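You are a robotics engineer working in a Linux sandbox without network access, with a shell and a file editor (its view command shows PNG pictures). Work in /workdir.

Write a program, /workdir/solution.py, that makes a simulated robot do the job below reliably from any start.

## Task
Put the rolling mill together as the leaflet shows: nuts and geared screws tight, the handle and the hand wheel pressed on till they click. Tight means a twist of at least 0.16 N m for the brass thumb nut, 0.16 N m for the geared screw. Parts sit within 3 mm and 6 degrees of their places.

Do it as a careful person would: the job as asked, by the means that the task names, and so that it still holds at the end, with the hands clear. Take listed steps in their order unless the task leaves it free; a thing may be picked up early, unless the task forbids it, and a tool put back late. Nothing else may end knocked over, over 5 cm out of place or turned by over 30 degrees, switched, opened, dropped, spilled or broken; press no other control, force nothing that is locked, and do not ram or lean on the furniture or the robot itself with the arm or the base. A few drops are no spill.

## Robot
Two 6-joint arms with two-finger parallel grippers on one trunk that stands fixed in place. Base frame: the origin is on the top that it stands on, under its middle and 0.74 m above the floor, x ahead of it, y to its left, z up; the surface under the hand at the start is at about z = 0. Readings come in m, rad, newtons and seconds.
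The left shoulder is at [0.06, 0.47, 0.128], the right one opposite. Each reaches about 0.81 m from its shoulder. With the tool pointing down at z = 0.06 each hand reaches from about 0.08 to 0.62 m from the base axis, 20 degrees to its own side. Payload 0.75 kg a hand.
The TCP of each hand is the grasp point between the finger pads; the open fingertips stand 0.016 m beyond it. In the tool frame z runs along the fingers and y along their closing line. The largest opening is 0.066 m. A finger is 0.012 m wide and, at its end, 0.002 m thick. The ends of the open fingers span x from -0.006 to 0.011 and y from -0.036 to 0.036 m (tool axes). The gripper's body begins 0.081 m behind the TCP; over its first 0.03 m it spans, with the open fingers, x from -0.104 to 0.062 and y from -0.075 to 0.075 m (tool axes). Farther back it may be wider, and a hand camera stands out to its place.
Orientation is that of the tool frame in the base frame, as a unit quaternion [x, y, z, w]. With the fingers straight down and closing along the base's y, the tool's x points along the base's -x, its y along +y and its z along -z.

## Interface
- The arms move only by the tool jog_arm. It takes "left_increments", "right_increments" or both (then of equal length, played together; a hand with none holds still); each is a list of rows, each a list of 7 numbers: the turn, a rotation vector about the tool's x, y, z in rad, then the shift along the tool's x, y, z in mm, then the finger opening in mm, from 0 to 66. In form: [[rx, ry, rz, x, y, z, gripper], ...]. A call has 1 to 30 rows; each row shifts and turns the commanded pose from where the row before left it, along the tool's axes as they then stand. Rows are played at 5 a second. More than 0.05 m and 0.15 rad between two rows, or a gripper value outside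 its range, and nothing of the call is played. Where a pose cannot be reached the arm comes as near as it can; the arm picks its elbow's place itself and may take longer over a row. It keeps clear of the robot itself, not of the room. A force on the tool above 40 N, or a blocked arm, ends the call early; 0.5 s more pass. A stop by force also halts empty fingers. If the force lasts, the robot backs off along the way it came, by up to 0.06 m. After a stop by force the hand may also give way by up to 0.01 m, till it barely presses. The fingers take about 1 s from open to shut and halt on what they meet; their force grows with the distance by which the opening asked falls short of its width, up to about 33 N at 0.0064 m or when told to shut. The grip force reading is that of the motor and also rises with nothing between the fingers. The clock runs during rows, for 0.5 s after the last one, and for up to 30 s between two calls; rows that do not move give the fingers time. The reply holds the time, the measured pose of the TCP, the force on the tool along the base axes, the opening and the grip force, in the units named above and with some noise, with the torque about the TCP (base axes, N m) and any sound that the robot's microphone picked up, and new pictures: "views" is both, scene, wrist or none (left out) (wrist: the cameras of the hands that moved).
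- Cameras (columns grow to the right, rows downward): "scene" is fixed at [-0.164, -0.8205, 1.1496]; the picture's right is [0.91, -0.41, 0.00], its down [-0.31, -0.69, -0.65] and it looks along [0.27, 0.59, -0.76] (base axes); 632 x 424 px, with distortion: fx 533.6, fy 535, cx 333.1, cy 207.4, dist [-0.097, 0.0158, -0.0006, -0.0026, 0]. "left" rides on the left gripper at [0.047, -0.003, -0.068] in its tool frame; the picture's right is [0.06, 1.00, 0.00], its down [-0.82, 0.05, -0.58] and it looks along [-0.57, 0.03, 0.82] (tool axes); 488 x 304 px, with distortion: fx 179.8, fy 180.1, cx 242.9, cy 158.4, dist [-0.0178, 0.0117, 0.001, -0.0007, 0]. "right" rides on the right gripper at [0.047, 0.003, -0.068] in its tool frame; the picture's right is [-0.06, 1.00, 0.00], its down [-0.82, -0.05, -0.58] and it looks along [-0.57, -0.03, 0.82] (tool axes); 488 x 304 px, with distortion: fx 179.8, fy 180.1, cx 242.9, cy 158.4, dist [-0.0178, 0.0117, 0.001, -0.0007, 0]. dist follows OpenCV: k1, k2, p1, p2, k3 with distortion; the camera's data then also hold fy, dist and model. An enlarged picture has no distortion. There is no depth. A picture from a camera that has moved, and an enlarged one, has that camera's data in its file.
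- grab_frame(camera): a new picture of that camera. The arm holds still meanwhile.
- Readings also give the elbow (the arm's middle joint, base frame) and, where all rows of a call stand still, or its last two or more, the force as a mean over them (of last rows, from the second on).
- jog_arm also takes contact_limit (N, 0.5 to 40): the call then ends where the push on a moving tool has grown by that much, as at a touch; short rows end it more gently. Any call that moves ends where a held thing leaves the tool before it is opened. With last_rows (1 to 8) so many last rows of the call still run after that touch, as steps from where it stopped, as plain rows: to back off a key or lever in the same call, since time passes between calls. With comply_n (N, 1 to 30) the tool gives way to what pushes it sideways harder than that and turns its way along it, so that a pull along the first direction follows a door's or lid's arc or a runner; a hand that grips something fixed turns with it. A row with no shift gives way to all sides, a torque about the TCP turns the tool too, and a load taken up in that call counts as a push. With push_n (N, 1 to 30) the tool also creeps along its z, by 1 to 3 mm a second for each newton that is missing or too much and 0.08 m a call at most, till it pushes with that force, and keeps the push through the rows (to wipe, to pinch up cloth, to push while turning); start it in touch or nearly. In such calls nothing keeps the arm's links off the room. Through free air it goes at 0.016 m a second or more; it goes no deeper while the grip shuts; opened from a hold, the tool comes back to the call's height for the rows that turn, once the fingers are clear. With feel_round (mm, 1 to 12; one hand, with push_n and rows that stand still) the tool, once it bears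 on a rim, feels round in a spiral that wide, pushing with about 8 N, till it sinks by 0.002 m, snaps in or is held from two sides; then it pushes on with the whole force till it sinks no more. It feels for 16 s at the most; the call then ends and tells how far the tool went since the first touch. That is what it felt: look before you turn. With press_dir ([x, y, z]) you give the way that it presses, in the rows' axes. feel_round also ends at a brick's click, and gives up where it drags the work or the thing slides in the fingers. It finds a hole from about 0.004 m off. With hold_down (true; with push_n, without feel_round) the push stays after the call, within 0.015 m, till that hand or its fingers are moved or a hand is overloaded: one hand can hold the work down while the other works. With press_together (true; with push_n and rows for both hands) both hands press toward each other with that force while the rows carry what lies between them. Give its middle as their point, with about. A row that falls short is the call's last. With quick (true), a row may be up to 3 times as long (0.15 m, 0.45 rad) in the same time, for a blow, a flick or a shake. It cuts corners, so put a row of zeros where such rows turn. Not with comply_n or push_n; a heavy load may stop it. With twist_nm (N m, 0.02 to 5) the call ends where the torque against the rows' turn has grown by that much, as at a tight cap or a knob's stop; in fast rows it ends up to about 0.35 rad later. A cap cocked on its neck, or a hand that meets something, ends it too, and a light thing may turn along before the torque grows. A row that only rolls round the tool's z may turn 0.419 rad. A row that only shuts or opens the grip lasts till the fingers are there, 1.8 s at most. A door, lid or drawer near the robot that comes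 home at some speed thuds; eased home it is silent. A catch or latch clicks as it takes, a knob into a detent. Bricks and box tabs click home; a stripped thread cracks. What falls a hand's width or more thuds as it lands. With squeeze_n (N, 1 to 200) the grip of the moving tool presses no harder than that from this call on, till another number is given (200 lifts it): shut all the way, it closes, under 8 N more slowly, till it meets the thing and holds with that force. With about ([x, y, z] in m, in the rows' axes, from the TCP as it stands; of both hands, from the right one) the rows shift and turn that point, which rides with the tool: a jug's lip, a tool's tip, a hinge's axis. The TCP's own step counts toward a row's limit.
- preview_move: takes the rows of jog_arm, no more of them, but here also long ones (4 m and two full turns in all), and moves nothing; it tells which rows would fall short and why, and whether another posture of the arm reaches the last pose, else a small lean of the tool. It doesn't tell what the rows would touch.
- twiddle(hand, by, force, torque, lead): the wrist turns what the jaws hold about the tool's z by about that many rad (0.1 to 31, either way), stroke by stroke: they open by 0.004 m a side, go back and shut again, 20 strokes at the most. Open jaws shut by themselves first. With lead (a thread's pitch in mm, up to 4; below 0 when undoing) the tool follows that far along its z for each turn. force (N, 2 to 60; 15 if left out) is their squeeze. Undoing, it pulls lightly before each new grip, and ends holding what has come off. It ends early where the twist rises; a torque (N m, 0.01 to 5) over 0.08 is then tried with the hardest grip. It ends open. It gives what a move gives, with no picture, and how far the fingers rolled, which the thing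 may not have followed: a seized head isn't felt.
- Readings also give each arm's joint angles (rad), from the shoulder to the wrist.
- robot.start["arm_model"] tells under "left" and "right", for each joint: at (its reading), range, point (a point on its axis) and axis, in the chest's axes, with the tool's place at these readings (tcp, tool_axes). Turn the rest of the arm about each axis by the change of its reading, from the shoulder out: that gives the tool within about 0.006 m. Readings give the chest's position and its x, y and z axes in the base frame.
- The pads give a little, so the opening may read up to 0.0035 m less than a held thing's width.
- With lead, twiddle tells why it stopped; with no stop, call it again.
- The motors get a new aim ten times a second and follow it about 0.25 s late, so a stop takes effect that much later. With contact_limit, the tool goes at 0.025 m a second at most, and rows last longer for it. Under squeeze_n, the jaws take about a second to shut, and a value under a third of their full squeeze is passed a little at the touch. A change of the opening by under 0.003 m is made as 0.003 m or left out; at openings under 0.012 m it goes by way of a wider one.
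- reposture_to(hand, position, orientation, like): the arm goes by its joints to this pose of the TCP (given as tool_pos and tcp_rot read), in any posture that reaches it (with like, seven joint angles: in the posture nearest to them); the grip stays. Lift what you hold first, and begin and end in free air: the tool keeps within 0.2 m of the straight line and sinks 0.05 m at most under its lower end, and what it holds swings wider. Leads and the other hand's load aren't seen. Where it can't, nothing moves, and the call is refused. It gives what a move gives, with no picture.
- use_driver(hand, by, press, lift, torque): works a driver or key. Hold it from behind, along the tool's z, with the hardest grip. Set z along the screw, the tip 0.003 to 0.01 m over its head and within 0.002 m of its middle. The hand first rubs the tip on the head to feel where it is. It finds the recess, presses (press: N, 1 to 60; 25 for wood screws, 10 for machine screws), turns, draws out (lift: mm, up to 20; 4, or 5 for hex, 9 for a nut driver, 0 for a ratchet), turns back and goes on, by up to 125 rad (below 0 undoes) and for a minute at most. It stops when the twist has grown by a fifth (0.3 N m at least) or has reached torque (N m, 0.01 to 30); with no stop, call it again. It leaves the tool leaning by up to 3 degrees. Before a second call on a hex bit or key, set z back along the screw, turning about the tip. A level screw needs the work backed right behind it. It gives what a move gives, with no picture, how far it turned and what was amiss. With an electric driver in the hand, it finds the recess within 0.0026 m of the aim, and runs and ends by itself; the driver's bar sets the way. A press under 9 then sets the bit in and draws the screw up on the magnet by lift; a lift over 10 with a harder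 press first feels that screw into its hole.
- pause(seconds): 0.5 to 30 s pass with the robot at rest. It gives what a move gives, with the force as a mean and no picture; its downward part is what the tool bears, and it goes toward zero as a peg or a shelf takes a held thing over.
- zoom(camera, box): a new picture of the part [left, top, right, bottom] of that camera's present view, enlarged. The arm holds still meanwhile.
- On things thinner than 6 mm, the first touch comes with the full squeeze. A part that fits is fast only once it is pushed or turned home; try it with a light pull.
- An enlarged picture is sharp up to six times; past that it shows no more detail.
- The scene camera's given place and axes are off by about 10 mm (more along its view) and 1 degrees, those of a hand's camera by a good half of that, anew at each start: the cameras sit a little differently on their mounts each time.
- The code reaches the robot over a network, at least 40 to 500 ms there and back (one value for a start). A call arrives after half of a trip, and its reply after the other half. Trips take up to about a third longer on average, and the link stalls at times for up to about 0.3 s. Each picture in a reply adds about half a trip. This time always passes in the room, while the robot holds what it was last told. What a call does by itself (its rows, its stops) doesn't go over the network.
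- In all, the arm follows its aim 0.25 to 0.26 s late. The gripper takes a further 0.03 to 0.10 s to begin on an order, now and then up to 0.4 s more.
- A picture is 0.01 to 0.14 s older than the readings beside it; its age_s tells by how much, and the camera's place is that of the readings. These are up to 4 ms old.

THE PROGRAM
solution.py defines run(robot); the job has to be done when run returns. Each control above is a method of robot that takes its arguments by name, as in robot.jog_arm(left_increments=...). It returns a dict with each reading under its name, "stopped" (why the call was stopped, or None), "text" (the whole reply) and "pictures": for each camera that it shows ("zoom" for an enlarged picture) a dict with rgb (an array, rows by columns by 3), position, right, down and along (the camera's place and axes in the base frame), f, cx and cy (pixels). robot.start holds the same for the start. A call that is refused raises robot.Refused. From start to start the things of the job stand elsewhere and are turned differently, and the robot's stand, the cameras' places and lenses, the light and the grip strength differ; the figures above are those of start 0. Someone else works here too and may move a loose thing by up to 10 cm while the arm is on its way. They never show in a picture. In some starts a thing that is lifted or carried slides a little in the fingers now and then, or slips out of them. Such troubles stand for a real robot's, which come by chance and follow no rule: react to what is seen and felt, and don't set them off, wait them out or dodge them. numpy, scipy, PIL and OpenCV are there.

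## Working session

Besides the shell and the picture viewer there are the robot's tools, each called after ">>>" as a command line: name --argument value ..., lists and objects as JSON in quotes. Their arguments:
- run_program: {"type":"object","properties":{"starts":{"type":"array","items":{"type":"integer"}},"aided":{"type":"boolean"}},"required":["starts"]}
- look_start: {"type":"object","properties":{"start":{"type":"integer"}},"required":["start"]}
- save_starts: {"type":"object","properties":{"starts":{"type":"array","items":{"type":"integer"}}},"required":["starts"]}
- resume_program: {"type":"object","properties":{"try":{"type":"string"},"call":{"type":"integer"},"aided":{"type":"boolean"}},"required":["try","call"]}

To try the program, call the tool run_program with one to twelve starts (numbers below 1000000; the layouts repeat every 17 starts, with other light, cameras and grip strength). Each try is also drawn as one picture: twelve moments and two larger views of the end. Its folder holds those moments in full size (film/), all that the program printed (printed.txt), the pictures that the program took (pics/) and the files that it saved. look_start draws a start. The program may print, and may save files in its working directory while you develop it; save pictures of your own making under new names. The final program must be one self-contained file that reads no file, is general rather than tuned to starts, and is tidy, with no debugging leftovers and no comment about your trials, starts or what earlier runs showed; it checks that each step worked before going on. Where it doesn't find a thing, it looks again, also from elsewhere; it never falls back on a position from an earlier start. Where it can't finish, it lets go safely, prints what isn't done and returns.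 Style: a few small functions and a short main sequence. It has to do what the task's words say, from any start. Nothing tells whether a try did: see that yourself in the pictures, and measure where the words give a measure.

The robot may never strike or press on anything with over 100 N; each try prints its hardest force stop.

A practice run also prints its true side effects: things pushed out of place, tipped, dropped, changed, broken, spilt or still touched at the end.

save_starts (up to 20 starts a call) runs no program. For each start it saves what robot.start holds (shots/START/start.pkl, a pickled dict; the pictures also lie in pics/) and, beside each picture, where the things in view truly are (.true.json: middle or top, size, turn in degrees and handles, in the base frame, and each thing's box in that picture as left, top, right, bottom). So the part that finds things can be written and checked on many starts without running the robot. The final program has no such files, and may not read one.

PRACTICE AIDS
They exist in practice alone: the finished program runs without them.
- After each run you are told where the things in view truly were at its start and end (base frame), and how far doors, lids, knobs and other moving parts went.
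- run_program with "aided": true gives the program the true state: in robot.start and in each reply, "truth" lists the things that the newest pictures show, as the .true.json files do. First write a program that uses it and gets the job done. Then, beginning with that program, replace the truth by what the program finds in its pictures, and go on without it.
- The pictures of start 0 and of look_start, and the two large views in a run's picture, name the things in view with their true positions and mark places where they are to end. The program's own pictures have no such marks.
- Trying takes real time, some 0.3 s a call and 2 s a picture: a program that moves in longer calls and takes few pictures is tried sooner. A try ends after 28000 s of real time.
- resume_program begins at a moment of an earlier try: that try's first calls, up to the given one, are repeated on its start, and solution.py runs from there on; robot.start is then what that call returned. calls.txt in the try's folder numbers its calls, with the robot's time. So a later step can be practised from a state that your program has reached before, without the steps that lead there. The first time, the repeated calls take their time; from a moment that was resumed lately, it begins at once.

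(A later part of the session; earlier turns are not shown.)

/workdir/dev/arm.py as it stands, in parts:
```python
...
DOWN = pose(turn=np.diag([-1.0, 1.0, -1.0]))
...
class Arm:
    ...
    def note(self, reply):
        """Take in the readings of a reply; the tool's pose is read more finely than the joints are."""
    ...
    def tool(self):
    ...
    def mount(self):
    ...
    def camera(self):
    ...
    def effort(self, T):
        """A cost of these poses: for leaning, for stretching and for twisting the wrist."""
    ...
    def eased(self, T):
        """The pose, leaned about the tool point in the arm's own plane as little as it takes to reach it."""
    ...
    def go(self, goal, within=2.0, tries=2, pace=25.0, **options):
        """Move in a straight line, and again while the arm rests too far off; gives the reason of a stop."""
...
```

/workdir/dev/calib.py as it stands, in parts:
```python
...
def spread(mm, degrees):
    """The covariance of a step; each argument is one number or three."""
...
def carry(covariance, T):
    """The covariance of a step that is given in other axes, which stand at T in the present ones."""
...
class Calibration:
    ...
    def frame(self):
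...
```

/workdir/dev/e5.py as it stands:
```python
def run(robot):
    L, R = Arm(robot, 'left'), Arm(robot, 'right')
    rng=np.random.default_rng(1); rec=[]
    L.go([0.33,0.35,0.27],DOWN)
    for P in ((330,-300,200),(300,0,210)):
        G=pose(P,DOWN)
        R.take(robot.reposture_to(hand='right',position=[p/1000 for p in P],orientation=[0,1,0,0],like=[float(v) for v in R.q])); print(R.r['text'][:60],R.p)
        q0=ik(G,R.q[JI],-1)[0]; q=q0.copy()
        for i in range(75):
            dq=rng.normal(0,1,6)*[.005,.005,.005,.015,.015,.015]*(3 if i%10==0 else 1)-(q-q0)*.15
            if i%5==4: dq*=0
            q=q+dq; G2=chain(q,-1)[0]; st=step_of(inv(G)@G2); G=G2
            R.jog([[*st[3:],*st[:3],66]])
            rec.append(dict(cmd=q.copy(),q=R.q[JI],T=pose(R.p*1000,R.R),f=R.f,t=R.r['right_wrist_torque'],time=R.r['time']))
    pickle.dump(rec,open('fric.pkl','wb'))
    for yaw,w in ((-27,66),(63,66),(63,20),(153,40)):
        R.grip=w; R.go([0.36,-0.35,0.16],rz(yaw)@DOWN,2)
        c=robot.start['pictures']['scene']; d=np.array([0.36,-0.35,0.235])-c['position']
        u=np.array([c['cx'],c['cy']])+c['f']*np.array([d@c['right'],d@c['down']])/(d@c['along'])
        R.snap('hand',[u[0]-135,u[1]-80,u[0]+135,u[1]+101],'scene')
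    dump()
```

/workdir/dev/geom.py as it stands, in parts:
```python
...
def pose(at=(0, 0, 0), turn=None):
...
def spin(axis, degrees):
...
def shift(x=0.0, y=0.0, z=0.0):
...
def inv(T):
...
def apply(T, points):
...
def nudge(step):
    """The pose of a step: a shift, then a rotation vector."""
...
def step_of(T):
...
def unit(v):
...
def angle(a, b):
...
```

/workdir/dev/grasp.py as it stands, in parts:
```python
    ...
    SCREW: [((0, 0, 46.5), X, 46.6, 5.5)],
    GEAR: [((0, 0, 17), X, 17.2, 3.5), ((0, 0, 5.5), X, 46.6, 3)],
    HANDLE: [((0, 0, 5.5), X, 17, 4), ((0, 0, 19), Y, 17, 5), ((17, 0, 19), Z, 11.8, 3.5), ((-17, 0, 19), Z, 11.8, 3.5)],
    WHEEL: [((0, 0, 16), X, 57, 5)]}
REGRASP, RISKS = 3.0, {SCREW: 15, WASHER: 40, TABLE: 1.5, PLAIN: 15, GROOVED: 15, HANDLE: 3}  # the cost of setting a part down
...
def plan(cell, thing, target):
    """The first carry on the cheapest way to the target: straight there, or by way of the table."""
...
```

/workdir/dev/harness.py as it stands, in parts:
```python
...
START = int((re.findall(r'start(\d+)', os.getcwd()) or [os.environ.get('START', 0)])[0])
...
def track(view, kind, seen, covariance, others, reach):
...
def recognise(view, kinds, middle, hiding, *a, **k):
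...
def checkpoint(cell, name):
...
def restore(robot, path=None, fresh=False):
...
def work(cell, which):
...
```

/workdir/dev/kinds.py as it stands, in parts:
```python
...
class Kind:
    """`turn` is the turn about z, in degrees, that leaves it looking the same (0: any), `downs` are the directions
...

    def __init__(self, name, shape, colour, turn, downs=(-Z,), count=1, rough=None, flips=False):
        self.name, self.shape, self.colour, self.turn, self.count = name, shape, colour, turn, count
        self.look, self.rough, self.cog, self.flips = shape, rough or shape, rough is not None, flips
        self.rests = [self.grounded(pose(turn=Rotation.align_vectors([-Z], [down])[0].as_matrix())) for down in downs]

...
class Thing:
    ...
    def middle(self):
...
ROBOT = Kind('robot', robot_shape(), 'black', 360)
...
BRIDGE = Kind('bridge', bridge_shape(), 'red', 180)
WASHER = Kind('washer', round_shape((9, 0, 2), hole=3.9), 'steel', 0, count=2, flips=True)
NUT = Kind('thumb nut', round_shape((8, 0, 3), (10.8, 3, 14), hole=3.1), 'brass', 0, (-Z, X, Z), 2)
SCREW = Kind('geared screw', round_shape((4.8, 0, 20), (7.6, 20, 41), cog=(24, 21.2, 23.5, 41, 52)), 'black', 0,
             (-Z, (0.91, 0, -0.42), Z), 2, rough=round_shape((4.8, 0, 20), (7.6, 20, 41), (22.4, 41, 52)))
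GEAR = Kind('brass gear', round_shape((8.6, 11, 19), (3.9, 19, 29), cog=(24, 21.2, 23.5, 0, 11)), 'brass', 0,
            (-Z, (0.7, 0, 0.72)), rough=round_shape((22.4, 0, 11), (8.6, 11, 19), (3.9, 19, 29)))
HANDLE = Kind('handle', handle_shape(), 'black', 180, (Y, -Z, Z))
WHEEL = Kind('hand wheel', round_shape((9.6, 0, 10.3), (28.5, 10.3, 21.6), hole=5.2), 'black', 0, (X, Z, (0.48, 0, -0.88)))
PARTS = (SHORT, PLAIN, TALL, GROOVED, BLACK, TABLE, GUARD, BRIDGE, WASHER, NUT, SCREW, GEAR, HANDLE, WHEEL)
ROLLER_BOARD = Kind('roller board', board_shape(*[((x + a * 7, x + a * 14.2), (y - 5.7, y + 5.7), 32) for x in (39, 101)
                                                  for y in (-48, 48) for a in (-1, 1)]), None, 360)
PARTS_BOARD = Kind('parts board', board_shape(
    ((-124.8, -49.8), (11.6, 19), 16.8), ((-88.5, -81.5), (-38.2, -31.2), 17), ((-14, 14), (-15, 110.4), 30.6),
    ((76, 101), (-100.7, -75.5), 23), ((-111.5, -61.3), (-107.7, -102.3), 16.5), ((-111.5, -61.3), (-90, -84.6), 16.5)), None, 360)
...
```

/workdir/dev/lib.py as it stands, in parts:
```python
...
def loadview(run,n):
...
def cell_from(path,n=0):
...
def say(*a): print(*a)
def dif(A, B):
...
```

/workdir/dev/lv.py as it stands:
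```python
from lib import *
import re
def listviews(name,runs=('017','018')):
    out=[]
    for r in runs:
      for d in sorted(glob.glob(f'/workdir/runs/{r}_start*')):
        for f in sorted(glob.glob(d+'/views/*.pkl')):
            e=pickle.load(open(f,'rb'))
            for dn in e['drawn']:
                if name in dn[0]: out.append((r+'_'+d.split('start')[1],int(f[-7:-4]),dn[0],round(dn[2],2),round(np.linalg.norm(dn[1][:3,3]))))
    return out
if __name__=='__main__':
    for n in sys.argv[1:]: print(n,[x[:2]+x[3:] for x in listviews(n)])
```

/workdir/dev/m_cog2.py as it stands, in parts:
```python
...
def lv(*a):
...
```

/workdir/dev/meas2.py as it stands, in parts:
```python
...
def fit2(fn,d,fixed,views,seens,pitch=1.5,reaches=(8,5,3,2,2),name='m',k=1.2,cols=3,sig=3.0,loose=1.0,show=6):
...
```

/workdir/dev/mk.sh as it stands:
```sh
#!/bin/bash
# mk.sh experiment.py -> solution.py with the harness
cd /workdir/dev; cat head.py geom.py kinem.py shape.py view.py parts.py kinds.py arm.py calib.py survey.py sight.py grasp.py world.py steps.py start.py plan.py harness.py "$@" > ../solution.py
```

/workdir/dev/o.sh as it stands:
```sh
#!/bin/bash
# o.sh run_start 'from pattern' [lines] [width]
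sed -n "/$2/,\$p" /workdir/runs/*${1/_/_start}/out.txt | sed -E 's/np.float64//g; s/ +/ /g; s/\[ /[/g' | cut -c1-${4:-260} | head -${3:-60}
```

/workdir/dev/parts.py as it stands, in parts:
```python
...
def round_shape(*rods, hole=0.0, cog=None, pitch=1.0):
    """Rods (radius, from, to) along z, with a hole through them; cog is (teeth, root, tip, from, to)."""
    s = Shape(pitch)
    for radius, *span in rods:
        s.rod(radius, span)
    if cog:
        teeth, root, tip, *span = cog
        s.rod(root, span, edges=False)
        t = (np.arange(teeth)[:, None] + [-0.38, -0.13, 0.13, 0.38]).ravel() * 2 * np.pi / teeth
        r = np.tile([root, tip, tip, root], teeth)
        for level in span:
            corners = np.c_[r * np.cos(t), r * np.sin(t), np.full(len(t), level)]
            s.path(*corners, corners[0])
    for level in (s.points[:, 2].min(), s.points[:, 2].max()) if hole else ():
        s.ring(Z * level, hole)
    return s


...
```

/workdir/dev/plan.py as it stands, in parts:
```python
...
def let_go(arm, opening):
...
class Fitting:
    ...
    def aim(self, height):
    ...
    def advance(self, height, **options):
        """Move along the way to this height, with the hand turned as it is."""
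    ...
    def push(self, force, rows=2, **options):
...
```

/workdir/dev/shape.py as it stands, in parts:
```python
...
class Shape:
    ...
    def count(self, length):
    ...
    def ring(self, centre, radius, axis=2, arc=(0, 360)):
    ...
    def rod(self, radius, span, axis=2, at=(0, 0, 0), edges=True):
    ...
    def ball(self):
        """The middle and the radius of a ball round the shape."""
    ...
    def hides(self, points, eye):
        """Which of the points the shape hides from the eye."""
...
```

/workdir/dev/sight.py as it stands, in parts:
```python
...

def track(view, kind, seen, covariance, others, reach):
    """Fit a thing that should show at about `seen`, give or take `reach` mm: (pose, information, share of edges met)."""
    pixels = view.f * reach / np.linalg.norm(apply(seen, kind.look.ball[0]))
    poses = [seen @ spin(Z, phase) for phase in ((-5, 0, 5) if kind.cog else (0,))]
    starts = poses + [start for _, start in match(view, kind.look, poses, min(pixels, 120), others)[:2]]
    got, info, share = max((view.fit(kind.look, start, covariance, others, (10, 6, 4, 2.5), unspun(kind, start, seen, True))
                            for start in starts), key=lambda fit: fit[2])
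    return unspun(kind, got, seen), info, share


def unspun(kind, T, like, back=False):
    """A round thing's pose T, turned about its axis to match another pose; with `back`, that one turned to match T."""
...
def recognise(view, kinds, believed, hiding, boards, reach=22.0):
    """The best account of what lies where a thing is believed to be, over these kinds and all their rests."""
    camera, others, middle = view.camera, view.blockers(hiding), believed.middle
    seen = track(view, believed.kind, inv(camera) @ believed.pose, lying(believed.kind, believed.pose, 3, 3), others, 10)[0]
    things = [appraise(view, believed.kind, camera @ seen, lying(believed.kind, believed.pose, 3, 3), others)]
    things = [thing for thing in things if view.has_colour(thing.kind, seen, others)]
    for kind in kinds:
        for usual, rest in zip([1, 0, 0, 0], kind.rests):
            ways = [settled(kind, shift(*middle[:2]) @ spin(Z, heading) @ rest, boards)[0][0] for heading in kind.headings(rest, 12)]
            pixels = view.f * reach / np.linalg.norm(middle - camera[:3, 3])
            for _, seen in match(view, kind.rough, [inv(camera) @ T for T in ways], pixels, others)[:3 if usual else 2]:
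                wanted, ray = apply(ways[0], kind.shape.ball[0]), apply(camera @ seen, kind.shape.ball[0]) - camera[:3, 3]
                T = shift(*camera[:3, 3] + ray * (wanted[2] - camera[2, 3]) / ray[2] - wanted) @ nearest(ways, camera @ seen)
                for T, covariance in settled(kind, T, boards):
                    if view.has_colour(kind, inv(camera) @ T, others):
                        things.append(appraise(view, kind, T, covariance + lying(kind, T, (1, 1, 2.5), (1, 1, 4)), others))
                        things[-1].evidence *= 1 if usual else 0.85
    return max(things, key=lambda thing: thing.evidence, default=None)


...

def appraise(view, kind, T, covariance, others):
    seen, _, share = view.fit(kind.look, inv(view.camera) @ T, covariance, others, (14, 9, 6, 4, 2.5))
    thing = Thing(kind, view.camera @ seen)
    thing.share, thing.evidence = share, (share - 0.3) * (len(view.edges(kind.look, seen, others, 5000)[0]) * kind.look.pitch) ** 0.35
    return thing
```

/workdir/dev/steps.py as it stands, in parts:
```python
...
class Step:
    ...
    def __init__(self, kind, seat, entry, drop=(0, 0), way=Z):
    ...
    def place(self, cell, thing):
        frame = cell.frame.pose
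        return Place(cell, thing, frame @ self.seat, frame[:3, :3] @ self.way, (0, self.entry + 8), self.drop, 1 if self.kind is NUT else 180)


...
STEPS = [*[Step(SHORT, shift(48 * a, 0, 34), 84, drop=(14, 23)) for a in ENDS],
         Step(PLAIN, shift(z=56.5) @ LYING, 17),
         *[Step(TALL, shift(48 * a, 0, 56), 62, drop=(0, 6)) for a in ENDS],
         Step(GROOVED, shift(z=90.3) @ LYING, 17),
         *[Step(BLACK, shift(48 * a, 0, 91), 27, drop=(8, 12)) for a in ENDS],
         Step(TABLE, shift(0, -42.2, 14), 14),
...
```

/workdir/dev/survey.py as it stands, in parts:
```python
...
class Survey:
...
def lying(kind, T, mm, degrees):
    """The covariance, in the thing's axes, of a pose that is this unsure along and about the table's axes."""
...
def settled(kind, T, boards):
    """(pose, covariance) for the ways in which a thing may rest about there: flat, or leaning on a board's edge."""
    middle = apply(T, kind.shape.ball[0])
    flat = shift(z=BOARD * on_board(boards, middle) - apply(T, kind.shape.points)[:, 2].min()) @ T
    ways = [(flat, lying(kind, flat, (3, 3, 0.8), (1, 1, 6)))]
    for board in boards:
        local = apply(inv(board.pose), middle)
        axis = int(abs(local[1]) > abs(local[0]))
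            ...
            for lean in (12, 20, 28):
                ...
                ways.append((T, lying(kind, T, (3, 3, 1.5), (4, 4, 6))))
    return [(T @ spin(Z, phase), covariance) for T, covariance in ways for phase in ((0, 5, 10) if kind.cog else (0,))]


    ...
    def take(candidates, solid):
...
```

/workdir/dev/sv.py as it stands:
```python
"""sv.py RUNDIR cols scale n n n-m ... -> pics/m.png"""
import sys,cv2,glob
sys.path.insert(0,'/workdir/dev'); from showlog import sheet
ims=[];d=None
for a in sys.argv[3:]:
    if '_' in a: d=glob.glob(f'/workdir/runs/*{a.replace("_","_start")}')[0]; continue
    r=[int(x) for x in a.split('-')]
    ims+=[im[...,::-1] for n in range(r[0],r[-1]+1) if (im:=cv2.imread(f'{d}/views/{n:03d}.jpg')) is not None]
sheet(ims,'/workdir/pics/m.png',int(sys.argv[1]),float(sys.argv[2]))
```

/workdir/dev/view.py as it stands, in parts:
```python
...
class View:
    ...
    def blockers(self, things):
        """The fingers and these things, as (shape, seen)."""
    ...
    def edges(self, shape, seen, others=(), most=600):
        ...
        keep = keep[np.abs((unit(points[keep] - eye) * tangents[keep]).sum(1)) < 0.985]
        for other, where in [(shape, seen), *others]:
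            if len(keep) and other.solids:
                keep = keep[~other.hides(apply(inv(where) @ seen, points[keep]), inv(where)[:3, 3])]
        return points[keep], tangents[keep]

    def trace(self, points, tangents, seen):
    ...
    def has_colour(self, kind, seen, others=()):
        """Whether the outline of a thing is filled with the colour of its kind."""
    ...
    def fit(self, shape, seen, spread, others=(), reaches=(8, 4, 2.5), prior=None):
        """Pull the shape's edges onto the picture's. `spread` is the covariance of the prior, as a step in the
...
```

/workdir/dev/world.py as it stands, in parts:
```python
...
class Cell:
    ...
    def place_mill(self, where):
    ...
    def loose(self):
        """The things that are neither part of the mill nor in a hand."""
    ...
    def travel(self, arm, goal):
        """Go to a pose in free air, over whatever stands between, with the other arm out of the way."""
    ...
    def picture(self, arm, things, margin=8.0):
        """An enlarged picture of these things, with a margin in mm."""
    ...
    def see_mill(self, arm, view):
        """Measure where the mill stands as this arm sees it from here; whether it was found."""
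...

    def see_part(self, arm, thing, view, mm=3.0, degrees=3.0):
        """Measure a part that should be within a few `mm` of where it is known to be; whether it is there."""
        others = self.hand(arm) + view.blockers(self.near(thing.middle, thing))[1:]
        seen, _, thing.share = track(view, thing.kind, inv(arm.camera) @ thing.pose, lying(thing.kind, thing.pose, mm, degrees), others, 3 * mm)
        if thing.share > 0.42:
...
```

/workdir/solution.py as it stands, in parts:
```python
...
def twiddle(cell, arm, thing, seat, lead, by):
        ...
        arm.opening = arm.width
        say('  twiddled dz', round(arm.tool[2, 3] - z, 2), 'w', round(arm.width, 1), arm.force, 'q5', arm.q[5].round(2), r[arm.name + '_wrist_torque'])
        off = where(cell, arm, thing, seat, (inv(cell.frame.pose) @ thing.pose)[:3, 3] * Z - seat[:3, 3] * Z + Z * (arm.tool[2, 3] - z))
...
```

View /workdir/pics/m.png

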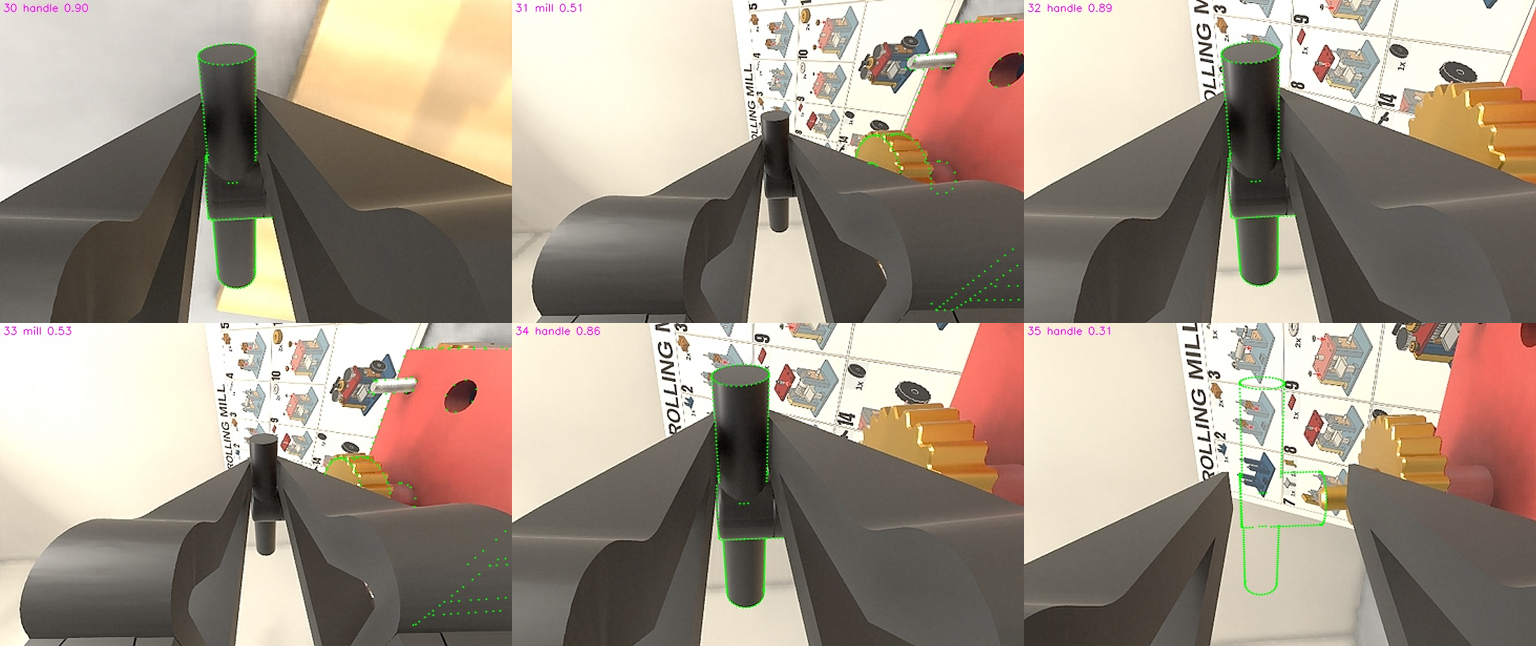

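```bash
cd /workdir/dev; python3 - <<'E'
import re
def sub(f,a,b,n=1):
    s=open(f).read(); assert s.count(a)>=1,(f,a); open(f,'w').write(s.replace(a,b))
sub('kinds.py',"""    def __init__(self, name, shape, colour, turn, downs=(-Z,), count=1, rough=None, flips=False):
        self.name, self.shape, self.colour, self.turn, self.count = name, shape, colour, turn, count
        self.look, self.rough, self.cog, self.flips = shape, rough or shape, rough is not None, flips
""","""    def __init__(self, name, shape, colour, turn, downs=(-Z,), count=1, look=None, flips=False):
        self.name, self.shape, self.colour, self.turn, self.count = name, shape, colour, turn, count
        self.look, self.rough, self.flips = look or shape, shape, flips
        self.phases = np.arange(-1, 2) * 120 / look.teeth if look else (0,)
""")
sub('kinds.py',"""SCREW = Kind('geared screw', round_shape((4.8, 0, 20), (7.6, 20, 41), cog=(24, 21.2, 23.5, 41, 52)), 'black', 0,
             (-Z, (0.91, 0, -0.42), Z), 2, rough=round_shape((4.8, 0, 20), (7.6, 20, 41), (22.4, 41, 52)))
GEAR = Kind('brass gear', round_shape((8.6, 11, 19), (3.9, 19, 29), cog=(24, 21.2, 23.5, 0, 11)), 'brass', 0,
            (-Z, (0.7, 0, 0.72)), rough=round_shape((22.4, 0, 11), (8.6, 11, 19), (3.9, 19, 29)))
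""","""SCREW = Kind('geared screw', round_shape((4.9, 0, 20), (7.9, 20, 40.5), (23.4, 40.5, 52)), 'black', 0, (-Z, (0.91, 0, -0.42), Z), 2,
             round_shape((4.9, 0.8, 20), (7.9, 20, 40.8), cog=(24, 22.2, 24.5, 40.8, 51.8)))
GEAR = Kind('brass gear', round_shape((23.4, 0, 12), (8.9, 12, 20), (4, 20, 30)), 'brass', 0, (-Z, (0.7, 0, 0.72)),
            look=round_shape((8.85, 11.8, 20), (3.95, 20, 29), cog=(24, 22.2, 24.5, 0.8, 11.8)))
""")
sub('kinds.py',"""WHEEL = Kind('hand wheel', round_shape((9.6, 0, 10.3), (28.5, 10.3, 21.6), hole=5.2), 'black', 0, (X, Z, (0.48, 0, -0.88)))""",
"""WHEEL = Kind('hand wheel', round_shape((9.5, 0, 10.3), (28, 10.3, 21.6), hole=5.3), 'black', 0, (X, Z, (0.48, 0, -0.88)),
             look=round_shape((9.5, 0, 10.3), hole=5.3, cog=(18, 27.3, 28.7, 10.3, 21.6)))""")
sub('parts.py',"        teeth, root, tip, *span = cog\n","        s.teeth, root, tip, *span = cog\n")
sub('parts.py',"np.arange(teeth)[:, None] + [-0.38, -0.13, 0.13, 0.38]).ravel() * 2 * np.pi / teeth","np.arange(s.teeth)[:, None] + [-0.38, -0.13, 0.13, 0.38]).ravel() * 2 * np.pi / s.teeth")
sub('parts.py',"np.tile([root, tip, tip, root], teeth)","np.tile([root, tip, tip, root], s.teeth)")
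sub('survey.py',"for phase in ((0, 5, 10) if kind.cog else (0,))]","for phase in kind.phases]")
sub('sight.py',"for phase in ((-5, 0, 5) if kind.cog else (0,))]","for phase in kind.phases]")
sub('view.py',"""        for other, where in [(shape, seen), *others]:
            if len(keep) and other.solids:
                keep = keep[~other.hides(apply(inv(where) @ seen, points[keep]), inv(where)[:3, 3])]
""","""        for other, where in [(shape, seen), *others]:
            if len(keep) and other.solids:
                nearer = points[keep] + unit(eye - points[keep]) * (0 if other is shape else 3.5)
                keep = keep[~other.hides(apply(inv(where) @ seen, nearer), inv(where)[:3, 3])]
""")
sub('grasp.py',"WHEEL: [((0, 0, 16), X, 57, 5)]","WHEEL: [((0, 0, 16), X, 55.6, 5)]")
sub('grasp.py',"GEAR: [((0, 0, 17), X, 17.2, 3.5), ((0, 0, 5.5), X, 46.6, 3)]","GEAR: [((0, 0, 6.5), X, 46.6, 4), ((0, 0, 17.5), X, 17.6, 3.5)]")
sub('steps.py',"1 if self.kind is NUT else 180","1 if self.kind in (NUT, HANDLE) else 180")
E
cat dry.py mock.py tp.py; ./o.sh 018_9 'PLAN brass' 20 200; ./o.sh 018_0 'PLAN washer' 20 200
```

```text
"""dry.py START [words]: mock run from the saved survey world (no startup)."""
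import sys,os,pickle,glob,numpy as np
os.makedirs('/tmp/dry',exist_ok=True); os.chdir('/tmp/dry'); n=os.environ['START']=sys.argv[1]
sys.path.insert(0,'/workdir/dev'); from mock import Mock
G={}; exec(compile(open('/workdir/solution.py').read().replace('np.array([2.7, 9.5, 6.2, 2.7, 3, 3.2]) / 1000','np.zeros(6)'),'solution.py','exec'),G)
_t=G['_track']; G['_track']=lambda v,k,seen,*a:(lambda r:(seen,r[1],0.8))(_t(v,k,seen,*a))
def rec(view,kinds,b,*a,**k):
    t=G['Thing'](b.kind,b.pose); t.share=.8; return t
G['_recognise']=rec
_p=G['pick']
def pick(cell,carry): M.width=carry.grasp.width; return _p(cell,carry)
G['pick']=pick
W=[G['Thing'](G['KK'][a],b) for a,b,_ in pickle.load(open(f'/workdir/dev/world{n}.pkl','rb'))]
def find_frame(cell): cell.calibration.begin(W[0].pose); return cell.arms[0]
G['find_frame']=find_frame; G['find_fixtures']=lambda *a:W[1:4]; _fp=G['find_parts']
G['find_parts']=lambda *a:W[4:]
M=Mock(G,int(n))
try: G['run'](M)
finally: print('\n'.join(l[:200] for l in open('out.txt').read().split('\n') if any(w in l for w in sys.argv[2:] or ['PLAN','FAIL','MISHAP','no plan'])))
"""Kinematic stand-in for the robot, to catch plain programming errors."""
import pickle, numpy as np
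class Mock:
    Refused=RuntimeError
    def __init__(s,G,n=0):
        s.G=G; s.start=pickle.load(open(f'/workdir/shots/{n}/start.pkl','rb')); s.r=dict(s.start); s.calls=0
    def jog_arm(s,**k):
        G=s.G; s.calls+=1; r=dict(s.r); r['stopped']=None; r['text']=''
        for name,side in (('left',1),('right',-1)):
            rows=k.get(name+'_increments')
            if not rows: continue
            assert len(rows)<=30
            T=G['pose'](1000*np.array(r[name+'_tool_pos']),G['Rotation'].from_quat(r[name+'_tcp_rot']).as_matrix())
            for w in rows:
                assert np.linalg.norm(w[3:6])<=50 and np.linalg.norm(w[:3])<=.15 and 0<=w[6]<=66,w
                T=T@G['nudge'](np.r_[w[3:6],w[:3]])
            q=G['backward'](T,side)[0]
            r[name+'_tool_pos']=T[:3,3]/1000; r[name+'_tcp_rot']=G['Rotation'].from_matrix(T[:3,:3]).as_quat()
            r[name+'_joint angles']=np.insert(q,2,0); r[name+'_grip_width']=(w[6] or getattr(s,'width',0))/1000
        s.r=r; return r
    def zoom(s,camera,box):
        k=488/(box[2]-box[0]); rgb=np.random.randint(100,110,(308,488,3)).astype(np.uint8); rgb[140:160,230:260]=(20,40,120)
        return dict(pictures=dict(zoom=dict(rgb=rgb,f=180*k,cx=(243-box[0])*k,cy=(158-box[1])*k)))
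from lib import *
def mkcell(n):
    c=Cell(FakeRobot(n)); W=pickle.load(open(f'/workdir/dev/world{n}.pkl','rb'))
    T=[Thing(KK[a],b) for a,b,_ in W]; c.things+=T; c.frame=T[0]; c.boards=T[1:3]
    st=pickle.load(open(rundir(n)+'/extra.pkl','rb'))['state']; c.arms[0].errors=st[:12]; c.arms[1].errors=st[12:24]
    return c
if __name__=='__main__':
  for n in map(int,sys.argv[1:]):
    c=mkcell(n); print('start',n,c.frame.pose[:2,3]); T0=time.time()
    for s in STEPS:
        t=time.time(); th=[x for x in c.loose() if x.kind is s.kind]
        if not th: continue
        th=th[0]; txt=f'  {s.kind.name:15s} {th.middle.round()}'; worst=0
        for k in range(3):
            tg=s.place(c,th); p=plan(c,th,tg)
            if not p: txt+=' NONE'; worst=99; break
            txt+=f' | {p.arm.name[0]} c{p.cost:.1f} w{p.grasp.width:.0f} tilt {angle(p.take[1][:3,2],-Z):.0f}/{angle(p.put[1][:3,2],-Z):.0f} open {p.take[2]:.0f}/{p.put[2]:.0f} drop {p.put[3]:.0f}'
            worst+=p.cost
            if p.target is tg: break
            th.pose=p.target.pose; txt+=f' to {th.middle.round()}'
        if worst>float(os.environ.get('W',0)): print(txt,f'{time.time()-t:.1f}s')
        th.seat=s.seat; c.place_mill(c.frame.pose)
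    print('  total',round(time.time()-T0))
[46 82s v14] PLAN brass gear [521. -327. 14.] right 0.7 w 17.2 tilt 15 15 drop 0.0 direct
[48 87s v15] identify brass gear ('brass gear', 0.8, array([-3.01, -0.13, 5.79]), 0)
[54 96s v16] at part 0.77 [-0. 0.4 0.6 -0. -0.1 -0.4] [1.7 0.8 -0.1]
[55 98s v16] gripped 16.9 of 17.2 force 32.5
[57 100s v17] in hand True 0.68 16.9 [-0.2 -0.8 -0.5 -0.4 0. 0. ]
[61 107s v19] look (True, True) mill 0.79 [0.3 -0.3 0.5 0. -0. -0.1] load 0.73 [0.1 0.1 0.1 0.1 -0.3 0. ] [-1.79 -0.8 19.95]
[62 110s v19] near [-1.53 -1.05 13.78] 0.81
[63 111s v19] trim [1.35 -0.77 14.01] 0.3
[64 113s v19] trim [1.25 1.37 15.23] 0.38
[65 115s v19] down [0.21 1.94 13.67] entry 10 [3.2 6.5 7.2]
[66 119s v19] > jog_arm the right tool went since the first touch: [-0.002, 0.0005, -0.0091] stopped in row 2 (right hand): it sank and bears again, or is held from two sides; the commanded pose is no
[66 119s v19] felt [-0.22 0.14 4.71] [-0.9 -0.4 1.4]
[67 121s v19] lower [-0.26 0.11 4.99] to 0.0 [-4.3 -6.9 -2.8]
[68 122s v19] lower [-0.27 0.23 4.8 ] to 0.0 [-5.3 -8.7 3.7]
[73 127s v21] look (True, True) mill 0.78 [-0.5 -0.1 0.2 -0.2 -0.1 0.1] load 0.71 [0.2 2.1 0.4 6.8 -0.2 0. ] [2.45 -1.07 18.47]
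[74 130s v21] near [-0.06 -0.14 10.88] 1.27
[75 132s v21] down [0.1 -0.45 6.29] entry 10 [2.9 6.6 0.3]
[76 133s v21] lower [0.59 -0.54 5.09] to 0.0 [2.7 5.8 2.1]
[77 135s v21] lower [0.35 -0.48 4.87] to 0.0 [-2. -5.8 -1.7]
[81 138s v23] look (True, True) mill 0.78 [-0.3 0.2 -0.4 -0. 0.1 0.3] load 0.72 [-0.2 2.3 0.1 7.5 0.4 0. ] [2.56 -1.04 21.83]
[73 144s v21] PLAN washer [237. -196. 18.] right 3.2 w 18 tilt 23 23 drop 5.0 direct
[75 154s v22] identify washer ('washer', 0.8, array([4.56, -0.57, -5.87]), 1)
[77 157s v23] MISHAP the washer is not where it was [230. -193. 48.]
[83 168s v25] search 0 [('washer', [237.0, -196.0, 18.0], (1.0), 0)]
[83 168s v25] PLAN washer [237. -196. 18.] right 3.3 w 18 tilt 23 23 drop 5.0 direct
[85 178s v26] identify washer ('washer', 0.82, array([5.02, -0.6 , -5.88]), 1)
[87 180s v27] MISHAP the washer is not where it was [227. -195. 48.]
[93 192s v29] search 0 [('washer', [237.0, -196.0, 18.0], (0.99), 0)]
[93 192s v29] PLAN washer [237. -196. 18.] right 3.3 w 18 tilt 23 23 drop 5.0 direct
[95 200s v30] identify washer ('washer', 0.83, array([5.28, -0.45, -5.9 ]), 1)
[97 203s v31] MISHAP the washer is not where it was [230. -193. 48.]
[103 214s v33] search 0 [('washer', [237.0, -196.0, 18.0], (1.0), 0)]
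[103 214s v33] PLAN washer [237. -196. 18.] right 3.3 w 18 tilt 23 23 drop 5.0 direct
[105 223s v34] identify washer ('washer', 0.88, array([4.97, -0.75, -5.95]), 1)
[107 226s v35] MISHAP the washer is not where it was [231. -196. 48.]
[113 237s v37] search 0 [('washer', [237.0, -196.0, 18.0], (1.0), 0)]
[113 237s v37] PLAN washer [237. -196. 18.] right 3.3 w 18 tilt 23 23 drop 5.0 direct
[115 246s v38] identify washer ('washer', 0.78, array([4.01, -0.65, -4.54]), 1)
[117 249s v39] MISHAP the washer is not where it was [229. -196. 47.]
[123 260s v41] search 0 [('washer', [237.0, -196.0, 18.0], (1.0), 0)]
```

```bash
cd /workdir/dev; cat > t6.py <<'E'
from lib import *
def retest(run,n,kind,mode='rec'):
    v=loadview(run,n); T=v.camera@v.drawn[-1][1]
    th=min([t for t in v.things if t.kind is kind],key=lambda t:np.linalg.norm(t.pose[:3,3]-T[:3,3]) if t.grip is None else 0)
    boards=[t for t in v.things if t.kind in (ROLLER_BOARD,PARTS_BOARD)]
    near=[t for t in v.things if t is not th and t.grip is None and t.kind is not ROBOT and np.linalg.norm(t.middle-th.middle)<t.kind.shape.ball[1]+60]
    t0=time.time()
    if th.grip is not None:
        cov=carry(spread((2.5, 0.5, 2.5), (2, 6, 2)), inv(th.grip) @ shift(2.5, 0, 12))
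        s,_,sh=track(v,kind,inv(v.arm.mount)@th.grip,cov,v.blockers([]),7); print(run,n,'held',round(sh,2),(v.arm.mount@s)[:3,3],dif(th.grip,v.arm.mount@s)); return
    if mode=='rec':
        f=recognise(v,(kind,),th,near,boards); print(run,n,th.middle,f.middle,round(f.share,2),round(angle(f.pose[:3,2],Z),1),round(time.time()-t0,1))
    else:
        s,_,sh=track(v,kind,inv(v.camera)@th.pose,lying(kind,th.pose,3,3),v.blockers(near),9); print(run,n,th.middle,apply(v.camera@s,kind.shape.ball[0]),round(sh,2))
if __name__=='__main__':
    for a in (('018_0',22,WASHER),('018_0',26,WASHER),('018_9',15,GEAR),('018_9',16,GEAR,'t'),('018_9',17,GEAR),('018_7',23,SCREW),('018_7',24,SCREW,'t'),('018_7',25,SCREW),('018_7',29,SCREW),('018_4',36,WHEEL),('018_4',37,WHEEL,'t'),('018_4',38,WHEEL),('018_4',44,WHEEL)): retest(*a)
E
python3 t6.py; python3 sv.py 2 0.7 018_0 22 23
```

```text
018_0 22 [ 237.4  -196.34   17.84] [ 241.92 -196.9    12.01] 0.81 1.0 0.3
018_0 26 [ 237.2  -196.3    17.77] [ 242.18 -196.87   11.94] 0.82 0.7 0.2
018_9 15 [ 520.8  -326.94   14.89] [ 520.65 -326.15   15.04] 0.82 0.1 0.4
018_9 16 [ 517.79 -327.07   20.68] [ 519.97 -326.16   14.55] 0.81
018_9 17 held 0.73 [ 4.88 -0.1  33.16] [-0.1 -3.2 -4.1 -0.2 -0.  -0. ]
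018_7 23 [ 343.93 -222.55   37.69] [ 343.8  -222.15   39.44] 0.81 0.2 0.3
018_7 24 [ 341.1  -224.52   43.43] [ 343.78 -222.43   39.39] 0.77
018_7 25 held 0.72 [17.03 -0.1  57.6 ] [-0.  -3.8 -2.8 -0.3 -0.  -0. ]
018_7 29 held 0.72 [13.36 -0.12 57.72] [-0.  -5.9 -0.3 -3.6  0.   0. ]
018_4 36 [ 255.02 -374.36   37.44] [ 256.5  -373.29   35.99] 0.67 90.4 0.3
018_4 37 [ 256.45 -373.23   36.14] [ 256.85 -373.46   36.64] 0.77
018_4 38 held 0.81 [-14.85  -0.1   14.07] [-0.   1.4 -0.7  2.1 -0.1 -0. ]
018_4 44 held 0.84 [-14.71   0.01  12.18] [-0.1  0.4 -0.4 -0.3  0.6 -0. ]
```

View /workdir/pics/m.png

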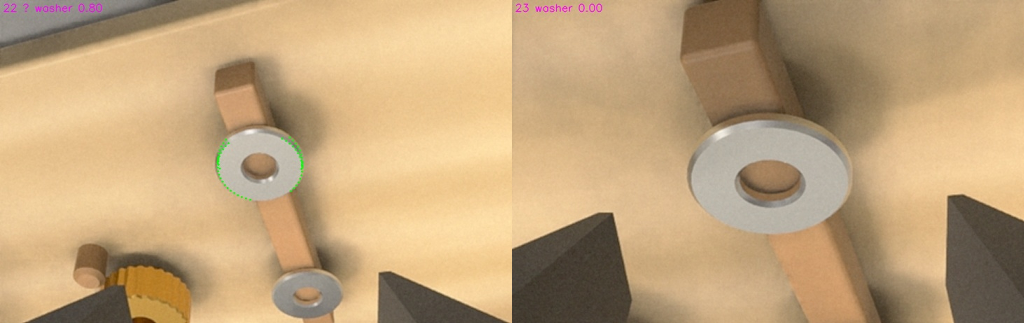

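```bash
cd /workdir/dev; cat > t7.py <<'E'
from m_cog2 import *
import lv as L
_a=appraise
v=loadview('018_0',22); th=[t for t in v.things if t.kind is WASHER]; print([t.middle for t in th]); th=min(th,key=lambda t:t.middle[0])
near=[t for t in v.things if t is not th and t.kind is not ROBOT and np.linalg.norm(t.middle-th.middle)<t.kind.shape.ball[1]+60]; o=v.blockers(near)
seen = track(v, th.kind, inv(v.camera) @ th.pose, lying(th.kind, th.pose, 3, 3), o, 10); print(seen[2],(v.camera@seen[0])[:3,3], v.has_colour(WASHER,seen[0],o))
t=appraise(v,WASHER,v.camera@seen[0],lying(th.kind, th.pose, 3, 3),o); print(t.share,t.evidence,t.middle)
def washer(s,d):
    s.rod(d.r,(d.z0,d.t)); s.ring(Z*d.t,d.ri); s.ring(Z*d.z0,d.ri)
V=[lv('018_0',n) for n in (22,23,26,27)]; S=[track(v,WASHER,inv(v.camera)@th.pose,lying(WASHER,th.pose,(2,2,.3),1),[],9)[0] for v in V]
d,S=fit2(washer,dict(r=9,z0=0,t=2,ri=3.9),['t'],V,S,pitch=.6,loose=.4,name='m',cols=4,k=.8,reaches=(4,3,2,2)); print([ (v.camera@s)[:3,3] for v,s in zip(V,S)])
print(L.listviews('washer',('017',)))
E
python3 t7.py
```

```text
[array([ 279.27, -196.45,   17.75]), array([ 237.4 , -196.34,   17.84])]
0.8125 [ 241.44 -196.76   11.63] True
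0.8125 2.1971355981994005 [ 241.92 -196.9    12.01]
m r=8.7 z0=-0.2 ri=3.9 med 0.31
[array([ 237.28, -195.57,   16.71]), array([ 237.12, -195.53,   16.76]), array([ 237.36, -195.66,   16.74]), array([ 237.01, -195.67,   16.72])]
[]
```

View /workdir/pics/m.png

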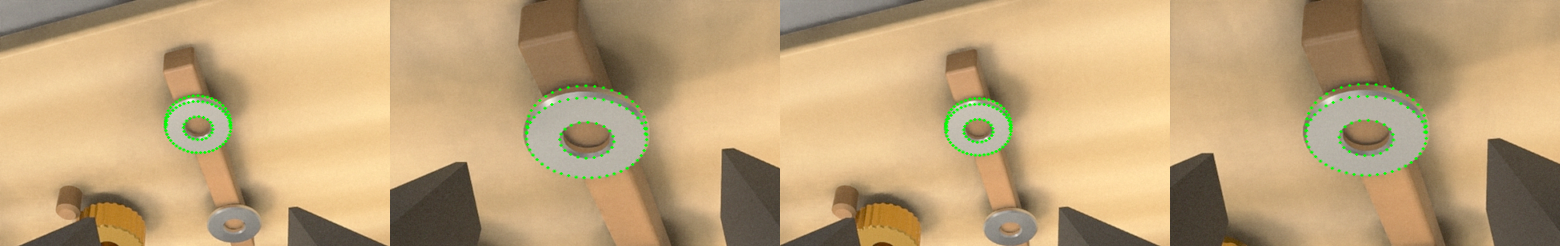

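```bash
cd /workdir/dev; cat > ed.py <<'E'
def sub(f,a,b):
    s=open(f).read(); assert s.count(a)==1,(f,a,s.count(a)); open(f,'w').write(s.replace(a,b))
E
python3 - <<'E'
from ed import sub
sub('kinds.py',"round_shape((9, 0, 2), hole=3.9)","round_shape((8.8, 0, 2), hole=3.9)")
sub('sight.py','''def track(view''','''def refine(view, kind, start, prior, covariance, others, reaches):
    """Fit a part. Its edges are chamfered, so its size in the picture tells its distance only roughly."""
    middle, radius = kind.look.ball
    ray = np.r_[(middle - inv(prior)[:3, 3]) * 0.3 / radius, 0, 0, 0]
    covariance = covariance + np.outer(ray, ray)
    got, info, share = view.fit(kind.look, start, covariance, others, reaches, prior)
    return got @ nudge(-ray * (ray @ np.linalg.solve(covariance, step_of(inv(prior) @ got)))), info, share


def track(view''')
sub('sight.py',"""max((view.fit(kind.look, start, covariance, others, (10, 6, 4, 2.5), unspun(kind, start, seen, True))
""","""max((refine(view, kind, start, unspun(kind, start, seen, True), covariance, others, (10, 6, 4, 2.5))
""")
sub('sight.py',"""    seen = track(view, believed.kind, inv(camera) @ believed.pose, lying(believed.kind, believed.pose, 3, 3), others, 10)[0]
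    things = [appraise(view, believed.kind, camera @ seen, lying(believed.kind, believed.pose, 3, 3), others)]
    things = [thing for thing in things if view.has_colour(thing.kind, seen, others)]
""","""    seen, _, share = track(view, believed.kind, inv(camera) @ believed.pose, lying(believed.kind, believed.pose, (4, 4, 0.8), 3), others, 10)
    things = [appraised(view, believed.kind, seen, share, others, 1.1)] * bool(view.has_colour(believed.kind, seen, others))
""")
sub('sight.py',"""                        things.append(appraise(view, kind, T, covariance + lying(kind, T, (1, 1, 2.5), (1, 1, 4)), others))
                        things[-1].evidence *= 1 if usual else 0.85
""","""                        seen, _, share = refine(view, kind, *[inv(camera) @ T] * 2, covariance + lying(kind, T, (1, 1, 0.5), (1, 1, 4)), others, (14, 9, 6, 4, 2.5))
                        things.append(appraised(view, kind, seen, share, others, 1 if usual else 0.85))
""")
sub('sight.py',"""def appraise(view, kind, T, covariance, others):
    seen, _, share = view.fit(kind.look, inv(view.camera) @ T, covariance, others, (14, 9, 6, 4, 2.5))
    thing = Thing(kind, view.camera @ seen)
    thing.share, thing.evidence = share, (share - 0.3) * (len""","""def appraised(view, kind, seen, share, others, favour):
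    thing = Thing(kind, view.camera @ seen)
    thing.share, thing.evidence = share, favour * (share - 0.3) * (len""")
sub('world.py',"carry(spread((2.5, 0.5, 2.5), (2, 6, 2))","carry(spread((2, 0.5, 1.2), (2, 6, 2))")
sub('world.py',"def see_part(self, arm, thing, view, mm=3.0, degrees=3.0):","def see_part(self, arm, thing, view, mm=(3, 3, 0.8), degrees=3.0):")
sub('world.py',"others, 3 * mm)","others, 3 * np.max(mm))")
sub('t6.py',"spread((2.5, 0.5, 2.5)","spread((2, 0.5, 1.2)")
sub('t6.py',"lying(kind,th.pose,3,3)","lying(kind,th.pose,(3,3,.8),3)")
E
python3 t6.py | head -4
cat > x1.py <<'E'
RNG = np.random.default_rng(START)
def where(cell, arm, thing, seat, guess):
    thing.pose = cell.frame.pose @ pose(guess) @ seat
    ok = cell.see_part(arm, thing, cell.picture(arm, [thing], 14), (1, 1, 4), 3)
    off = (inv(cell.frame.pose) @ thing.pose)[:3, 3] - seat[:3, 3]
    say('  where', ok, round(thing.share, 2), off, 'tilt', angle(thing.pose[:3, 2], (cell.frame.pose @ seat)[:3, 2]).round(1))
    return off[2] if ok else None
def twiddle(cell, arm, thing, seat, h, hold, lead, by):
    for k in range(10):
        z = arm.tool[2, 3]
        r = arm.note(arm.robot.twiddle(hand=arm.name, by=by, torque=0.22, lead=lead))
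        arm.opening = arm.width
        say('  twiddled dz', round(arm.tool[2, 3] - z, 2), 'w', round(arm.width, 1), arm.force, 'q5', arm.q[5].round(2), r[arm.name + '_wrist_torque'])
        if arm.width < 10: raise RuntimeError('gone')
        arm.go(shift(z=12) @ cell.frame.pose @ shift(z=h) @ seat @ hold, pace=8)
        cell.see_mill(arm, cell.picture(arm, [cell.frame], 0))
        h = where(cell, arm, thing, seat, Z * (h + arm.tool[2, 3] * 0 - 1))
        if h is None: raise RuntimeError('gone')
        if h < 1.5 and k > 1 and r['stopped']: break
        arm.go(cell.frame.pose @ shift(z=h) @ seat @ hold, within=1, tries=3, pace=6); say('  regrip', dif(cell.frame.pose @ shift(z=h) @ seat @ hold, arm.tool))
def trials(fitting, n):
    arm, step = fitting.arm, fitting.step
    for k in range(n):
        a = RNG.uniform(0, 6.28); d = (0, 1, 2)[k % 3] * np.array([np.cos(a), np.sin(a), 0])
        arm.go(pose(fitting.cell.frame.pose[:3, :3] @ d) @ fitting.aim(step.entry + 3), tries=1, pace=3); o = fitting.offset
        fitting.advance(step.entry - 6, pace=3); say('  TRIAL', k, o, 'down', fitting.offset, arm.force)
        if fitting.height > step.entry - 2.5:
            w = (3, 5, 8)[k // 3 % 3]; fitting.push(5, feel_round=w); say('     FELT', w, fitting.offset, arm.force)
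        if fitting.advance(step.entry + 9, pace=4, contact_limit=14) or fitting.height < step.entry + 3: say('  cannot lift', fitting.offset, arm.force); return True
        fitting.look()
def SPECIAL(cell, fitting, carry):
    arm, thing, step = fitting.arm, fitting.thing, fitting.step
    checkpoint(cell, 'special')
    stuck = STEPS.index(step) in TRY and trials(fitting, 12)
    for k in range(0 if stuck else 5):
        arm.go(fitting.aim(step.entry + 3), tries=1, pace=3); o = fitting.offset
        fitting.advance(step.entry - 6, pace=3); say('  down', o, fitting.offset, arm.force)
        if fitting.height > step.entry - 2.0:
            fitting.push(5, feel_round=5); say('  felt', fitting.offset, arm.force)
        if fitting.height < step.entry - 2.0 or k == 4: break
        if fitting.advance(step.entry + 9, pace=4, contact_limit=14) or fitting.height < step.entry + 3: say('  cannot lift'); break
        fitting.look()
    fitting.look()
    if step.kind in (WHEEL, HANDLE):
        for f in (10, 16, 20, 24):
            fitting.push(f, rows=8); say('  pushed', f, fitting.offset, arm.force); snap = 'heard' in arm.reply['text']; fitting.look()
            if snap: break
    h, hold = fitting.height, inv(fitting.seat) @ inv(cell.frame.pose) @ fitting.aim(0)
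    if step.kind in (NUT, SCREW) and carry.grasp.slant < 1:
        thing.pose, thing.grip, arm.held = arm.tool @ thing.grip, None, None
        twiddle(cell, arm, thing, fitting.seat, h, hold, 1.5, 6.3)
    else:
        let_go(arm, carry.put[2])
        arm.go(arm.eased(arm.tool @ shift(z=-35)), tries=1, pace=10)
        h = where(cell, arm, thing, fitting.seat, step.way * h)
        if step.kind is SCREW and h is not None:
            arm.go(arm.eased(shift(z=50) @ arm.tool), tries=1)
            H = np.array([spin(Z, a) @ shift(z=57) @ DOWN @ shift(-1.2) for a in range(0, 360, 10)]); P = cell.frame.pose @ shift(z=h) @ fitting.seat @ H
            arm = min(cell.arms, key=lambda a: a.effort(P).min()); hold = H[arm.effort(P).argmin()]; T = P[arm.effort(P).argmin()]
            arm.opening = 58
            cell.travel(arm, arm.eased(shift(z=30) @ T)); cell.see_mill(arm, cell.picture(arm, [cell.frame], 0))
            h = where(cell, arm, thing, fitting.seat, step.way * h)
            arm.go(cell.frame.pose @ shift(z=h) @ fitting.seat @ hold, within=1, tries=3, pace=8)
            twiddle(cell, arm, thing, fitting.seat, h, hold, 1.5, 6.3)
    arm.go(arm.eased(shift(z=35) @ arm.tool))
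    return fitting.seat
TRY = {0: [13], 7: [15], 9: [18], 4: []}[START]
def run(robot):
    work(restore(robot, ('017', 'start'), True), {0: [10, 11, 12, 13, 14], 7: [10, 15, 16], 4: range(20), 9: [10, 17, 18]}[START])
E
./mk.sh x1.py; cat > tp2.py <<'E'
from lib import *
def plans(c,which=range(20),W=0):
    for i in which:
        s=STEPS[i]; t=time.time(); th=[x for x in c.loose() if x.kind is s.kind]
        if not th: print('  missing',s.kind.name); continue
        th=min(th,key=lambda e:np.linalg.norm(e.middle-apply(c.frame.pose,s.seat[:3,3]))); txt=f'  {i} {s.kind.name:15s} {th.middle.round()}'; worst=0
        for k in range(3):
            tg=s.place(c,th); p=plan(c,th,tg)
            if not p: txt+=' NONE'; worst=99; break
            txt+=f' | {p.arm.name[0]} c{p.cost:.1f} w{p.grasp.width:.0f} tilt {angle(p.take[1][:3,2],-Z):.0f}/{angle(p.put[1][:3,2],-Z):.0f} open {p.take[2]:.0f}/{p.put[2]:.0f} drop {p.put[3]:.0f}'
            worst+=p.cost
            if p.target is tg: break
            th.pose=p.target.pose; txt+=f' to {th.middle.round()}'
        if worst>W or k: print(txt,f'{time.time()-t:.1f}s')
        th.seat=s.seat; c.place_mill(c.frame.pose)
if __name__=='__main__':
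  for n in map(int,sys.argv[1:]):
    c=cell_from(sorted(glob.glob(f'/workdir/runs/*_start{n}/cp_start.pkl'))[-1],n); print('start',n,c.frame.pose[:2,3]); plans(c,W=float(os.environ.get('W',2.5)))
E
python3 tp2.py 0 4 7 9
```

```text
018_0 22 [ 237.45 -196.35   17.84] [ 237.32 -195.59   17.69] 0.83 0.7 0.2
018_0 26 [ 237.26 -196.31   17.77] [ 237.47 -195.71   17.64] 0.83 0.6 0.2
018_9 15 [ 520.8  -326.94   14.89] [ 520.72 -326.13   14.92] 0.82 0.2 0.7
018_9 16 [ 517.79 -327.07   20.68] [ 517.03 -326.93   18.31] 0.81
start 0 [277.15  49.89]
  1 short bearing   [184. 522.  11.] | l c0.7 w44 tilt 0/0 open 60/60 drop 0 to [110.  60.  11.] | l c0.4 w29 tilt 8/8 open 45/45 drop 14 0.8s
  11 washer          [ 237. -196.   18.] | r c3.1 w18 tilt 23/23 open 34/34 drop 7 2.1s
  18 handle          [174.  -2.   9.] NONE 1.1s
start 4 [315.93 -14.17]
  4 tall bearing    [523. 281.  18.] | l c3.8 w29 tilt 30/30 open 45/45 drop 0 0.1s
  7 pressure block  [202. 477.   9.] | l c1.4 w44 tilt 0/0 open 60/60 drop 0 to [170.   0.   9.] | r c1.0 w29 tilt 0/0 open 45/45 drop 8 1.6s
  13 thumb nut       [ 423. -102.    7.] | r c1.2 w22 tilt 0/0 open 38/38 drop 0 to [125.   0.   7.] | l c0.6 w22 tilt 0/0 open 38/38 drop 10 3.3s
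  18 handle          [ 335. -454.    8.] NONE 1.0s
start 7 [304.44  39.47]
  9 gear guard      [ 250. -355.   57.] | r c0.0 w44 tilt 0/0 open 60/60 drop 0 to [170.  45.  48.] | l c0.2 w44 tilt 0/0 open 60/60 drop 0 0.4s
  11 washer          [ 278. -215.   19.] | r c2.7 w18 tilt 22/23 open 34/34 drop 7 0.9s
  18 handle          [ 182. -169.   14.] NONE 1.1s
start 9 [313.26  46.39]
  3 tall bearing    [423.  -1.  17.] | l c2.7 w29 tilt 8/8 open 45/45 drop 0 0.3s
  11 washer          [ 279. -216.   18.] | r c2.9 w18 tilt 22/23 open 34/34 drop 7 0.8s
  13 thumb nut       [413. -55.   7.] | r c1.2 w22 tilt 0/0 open 38/38 drop 0 to [125.   0.   7.] | l c0.6 w22 tilt 0/0 open 38/38 drop 10 3.0s
  14 thumb nut       [468. -50.   7.] | r c1.7 w22 tilt 8/8 open 38/38 drop 0 to [125.   0.   7.] | r c2.8 w22 tilt 0/0 open 38/38 drop 10 2.2s
  18 handle          [ 377. -381.    8.] NONE 1.0s
```

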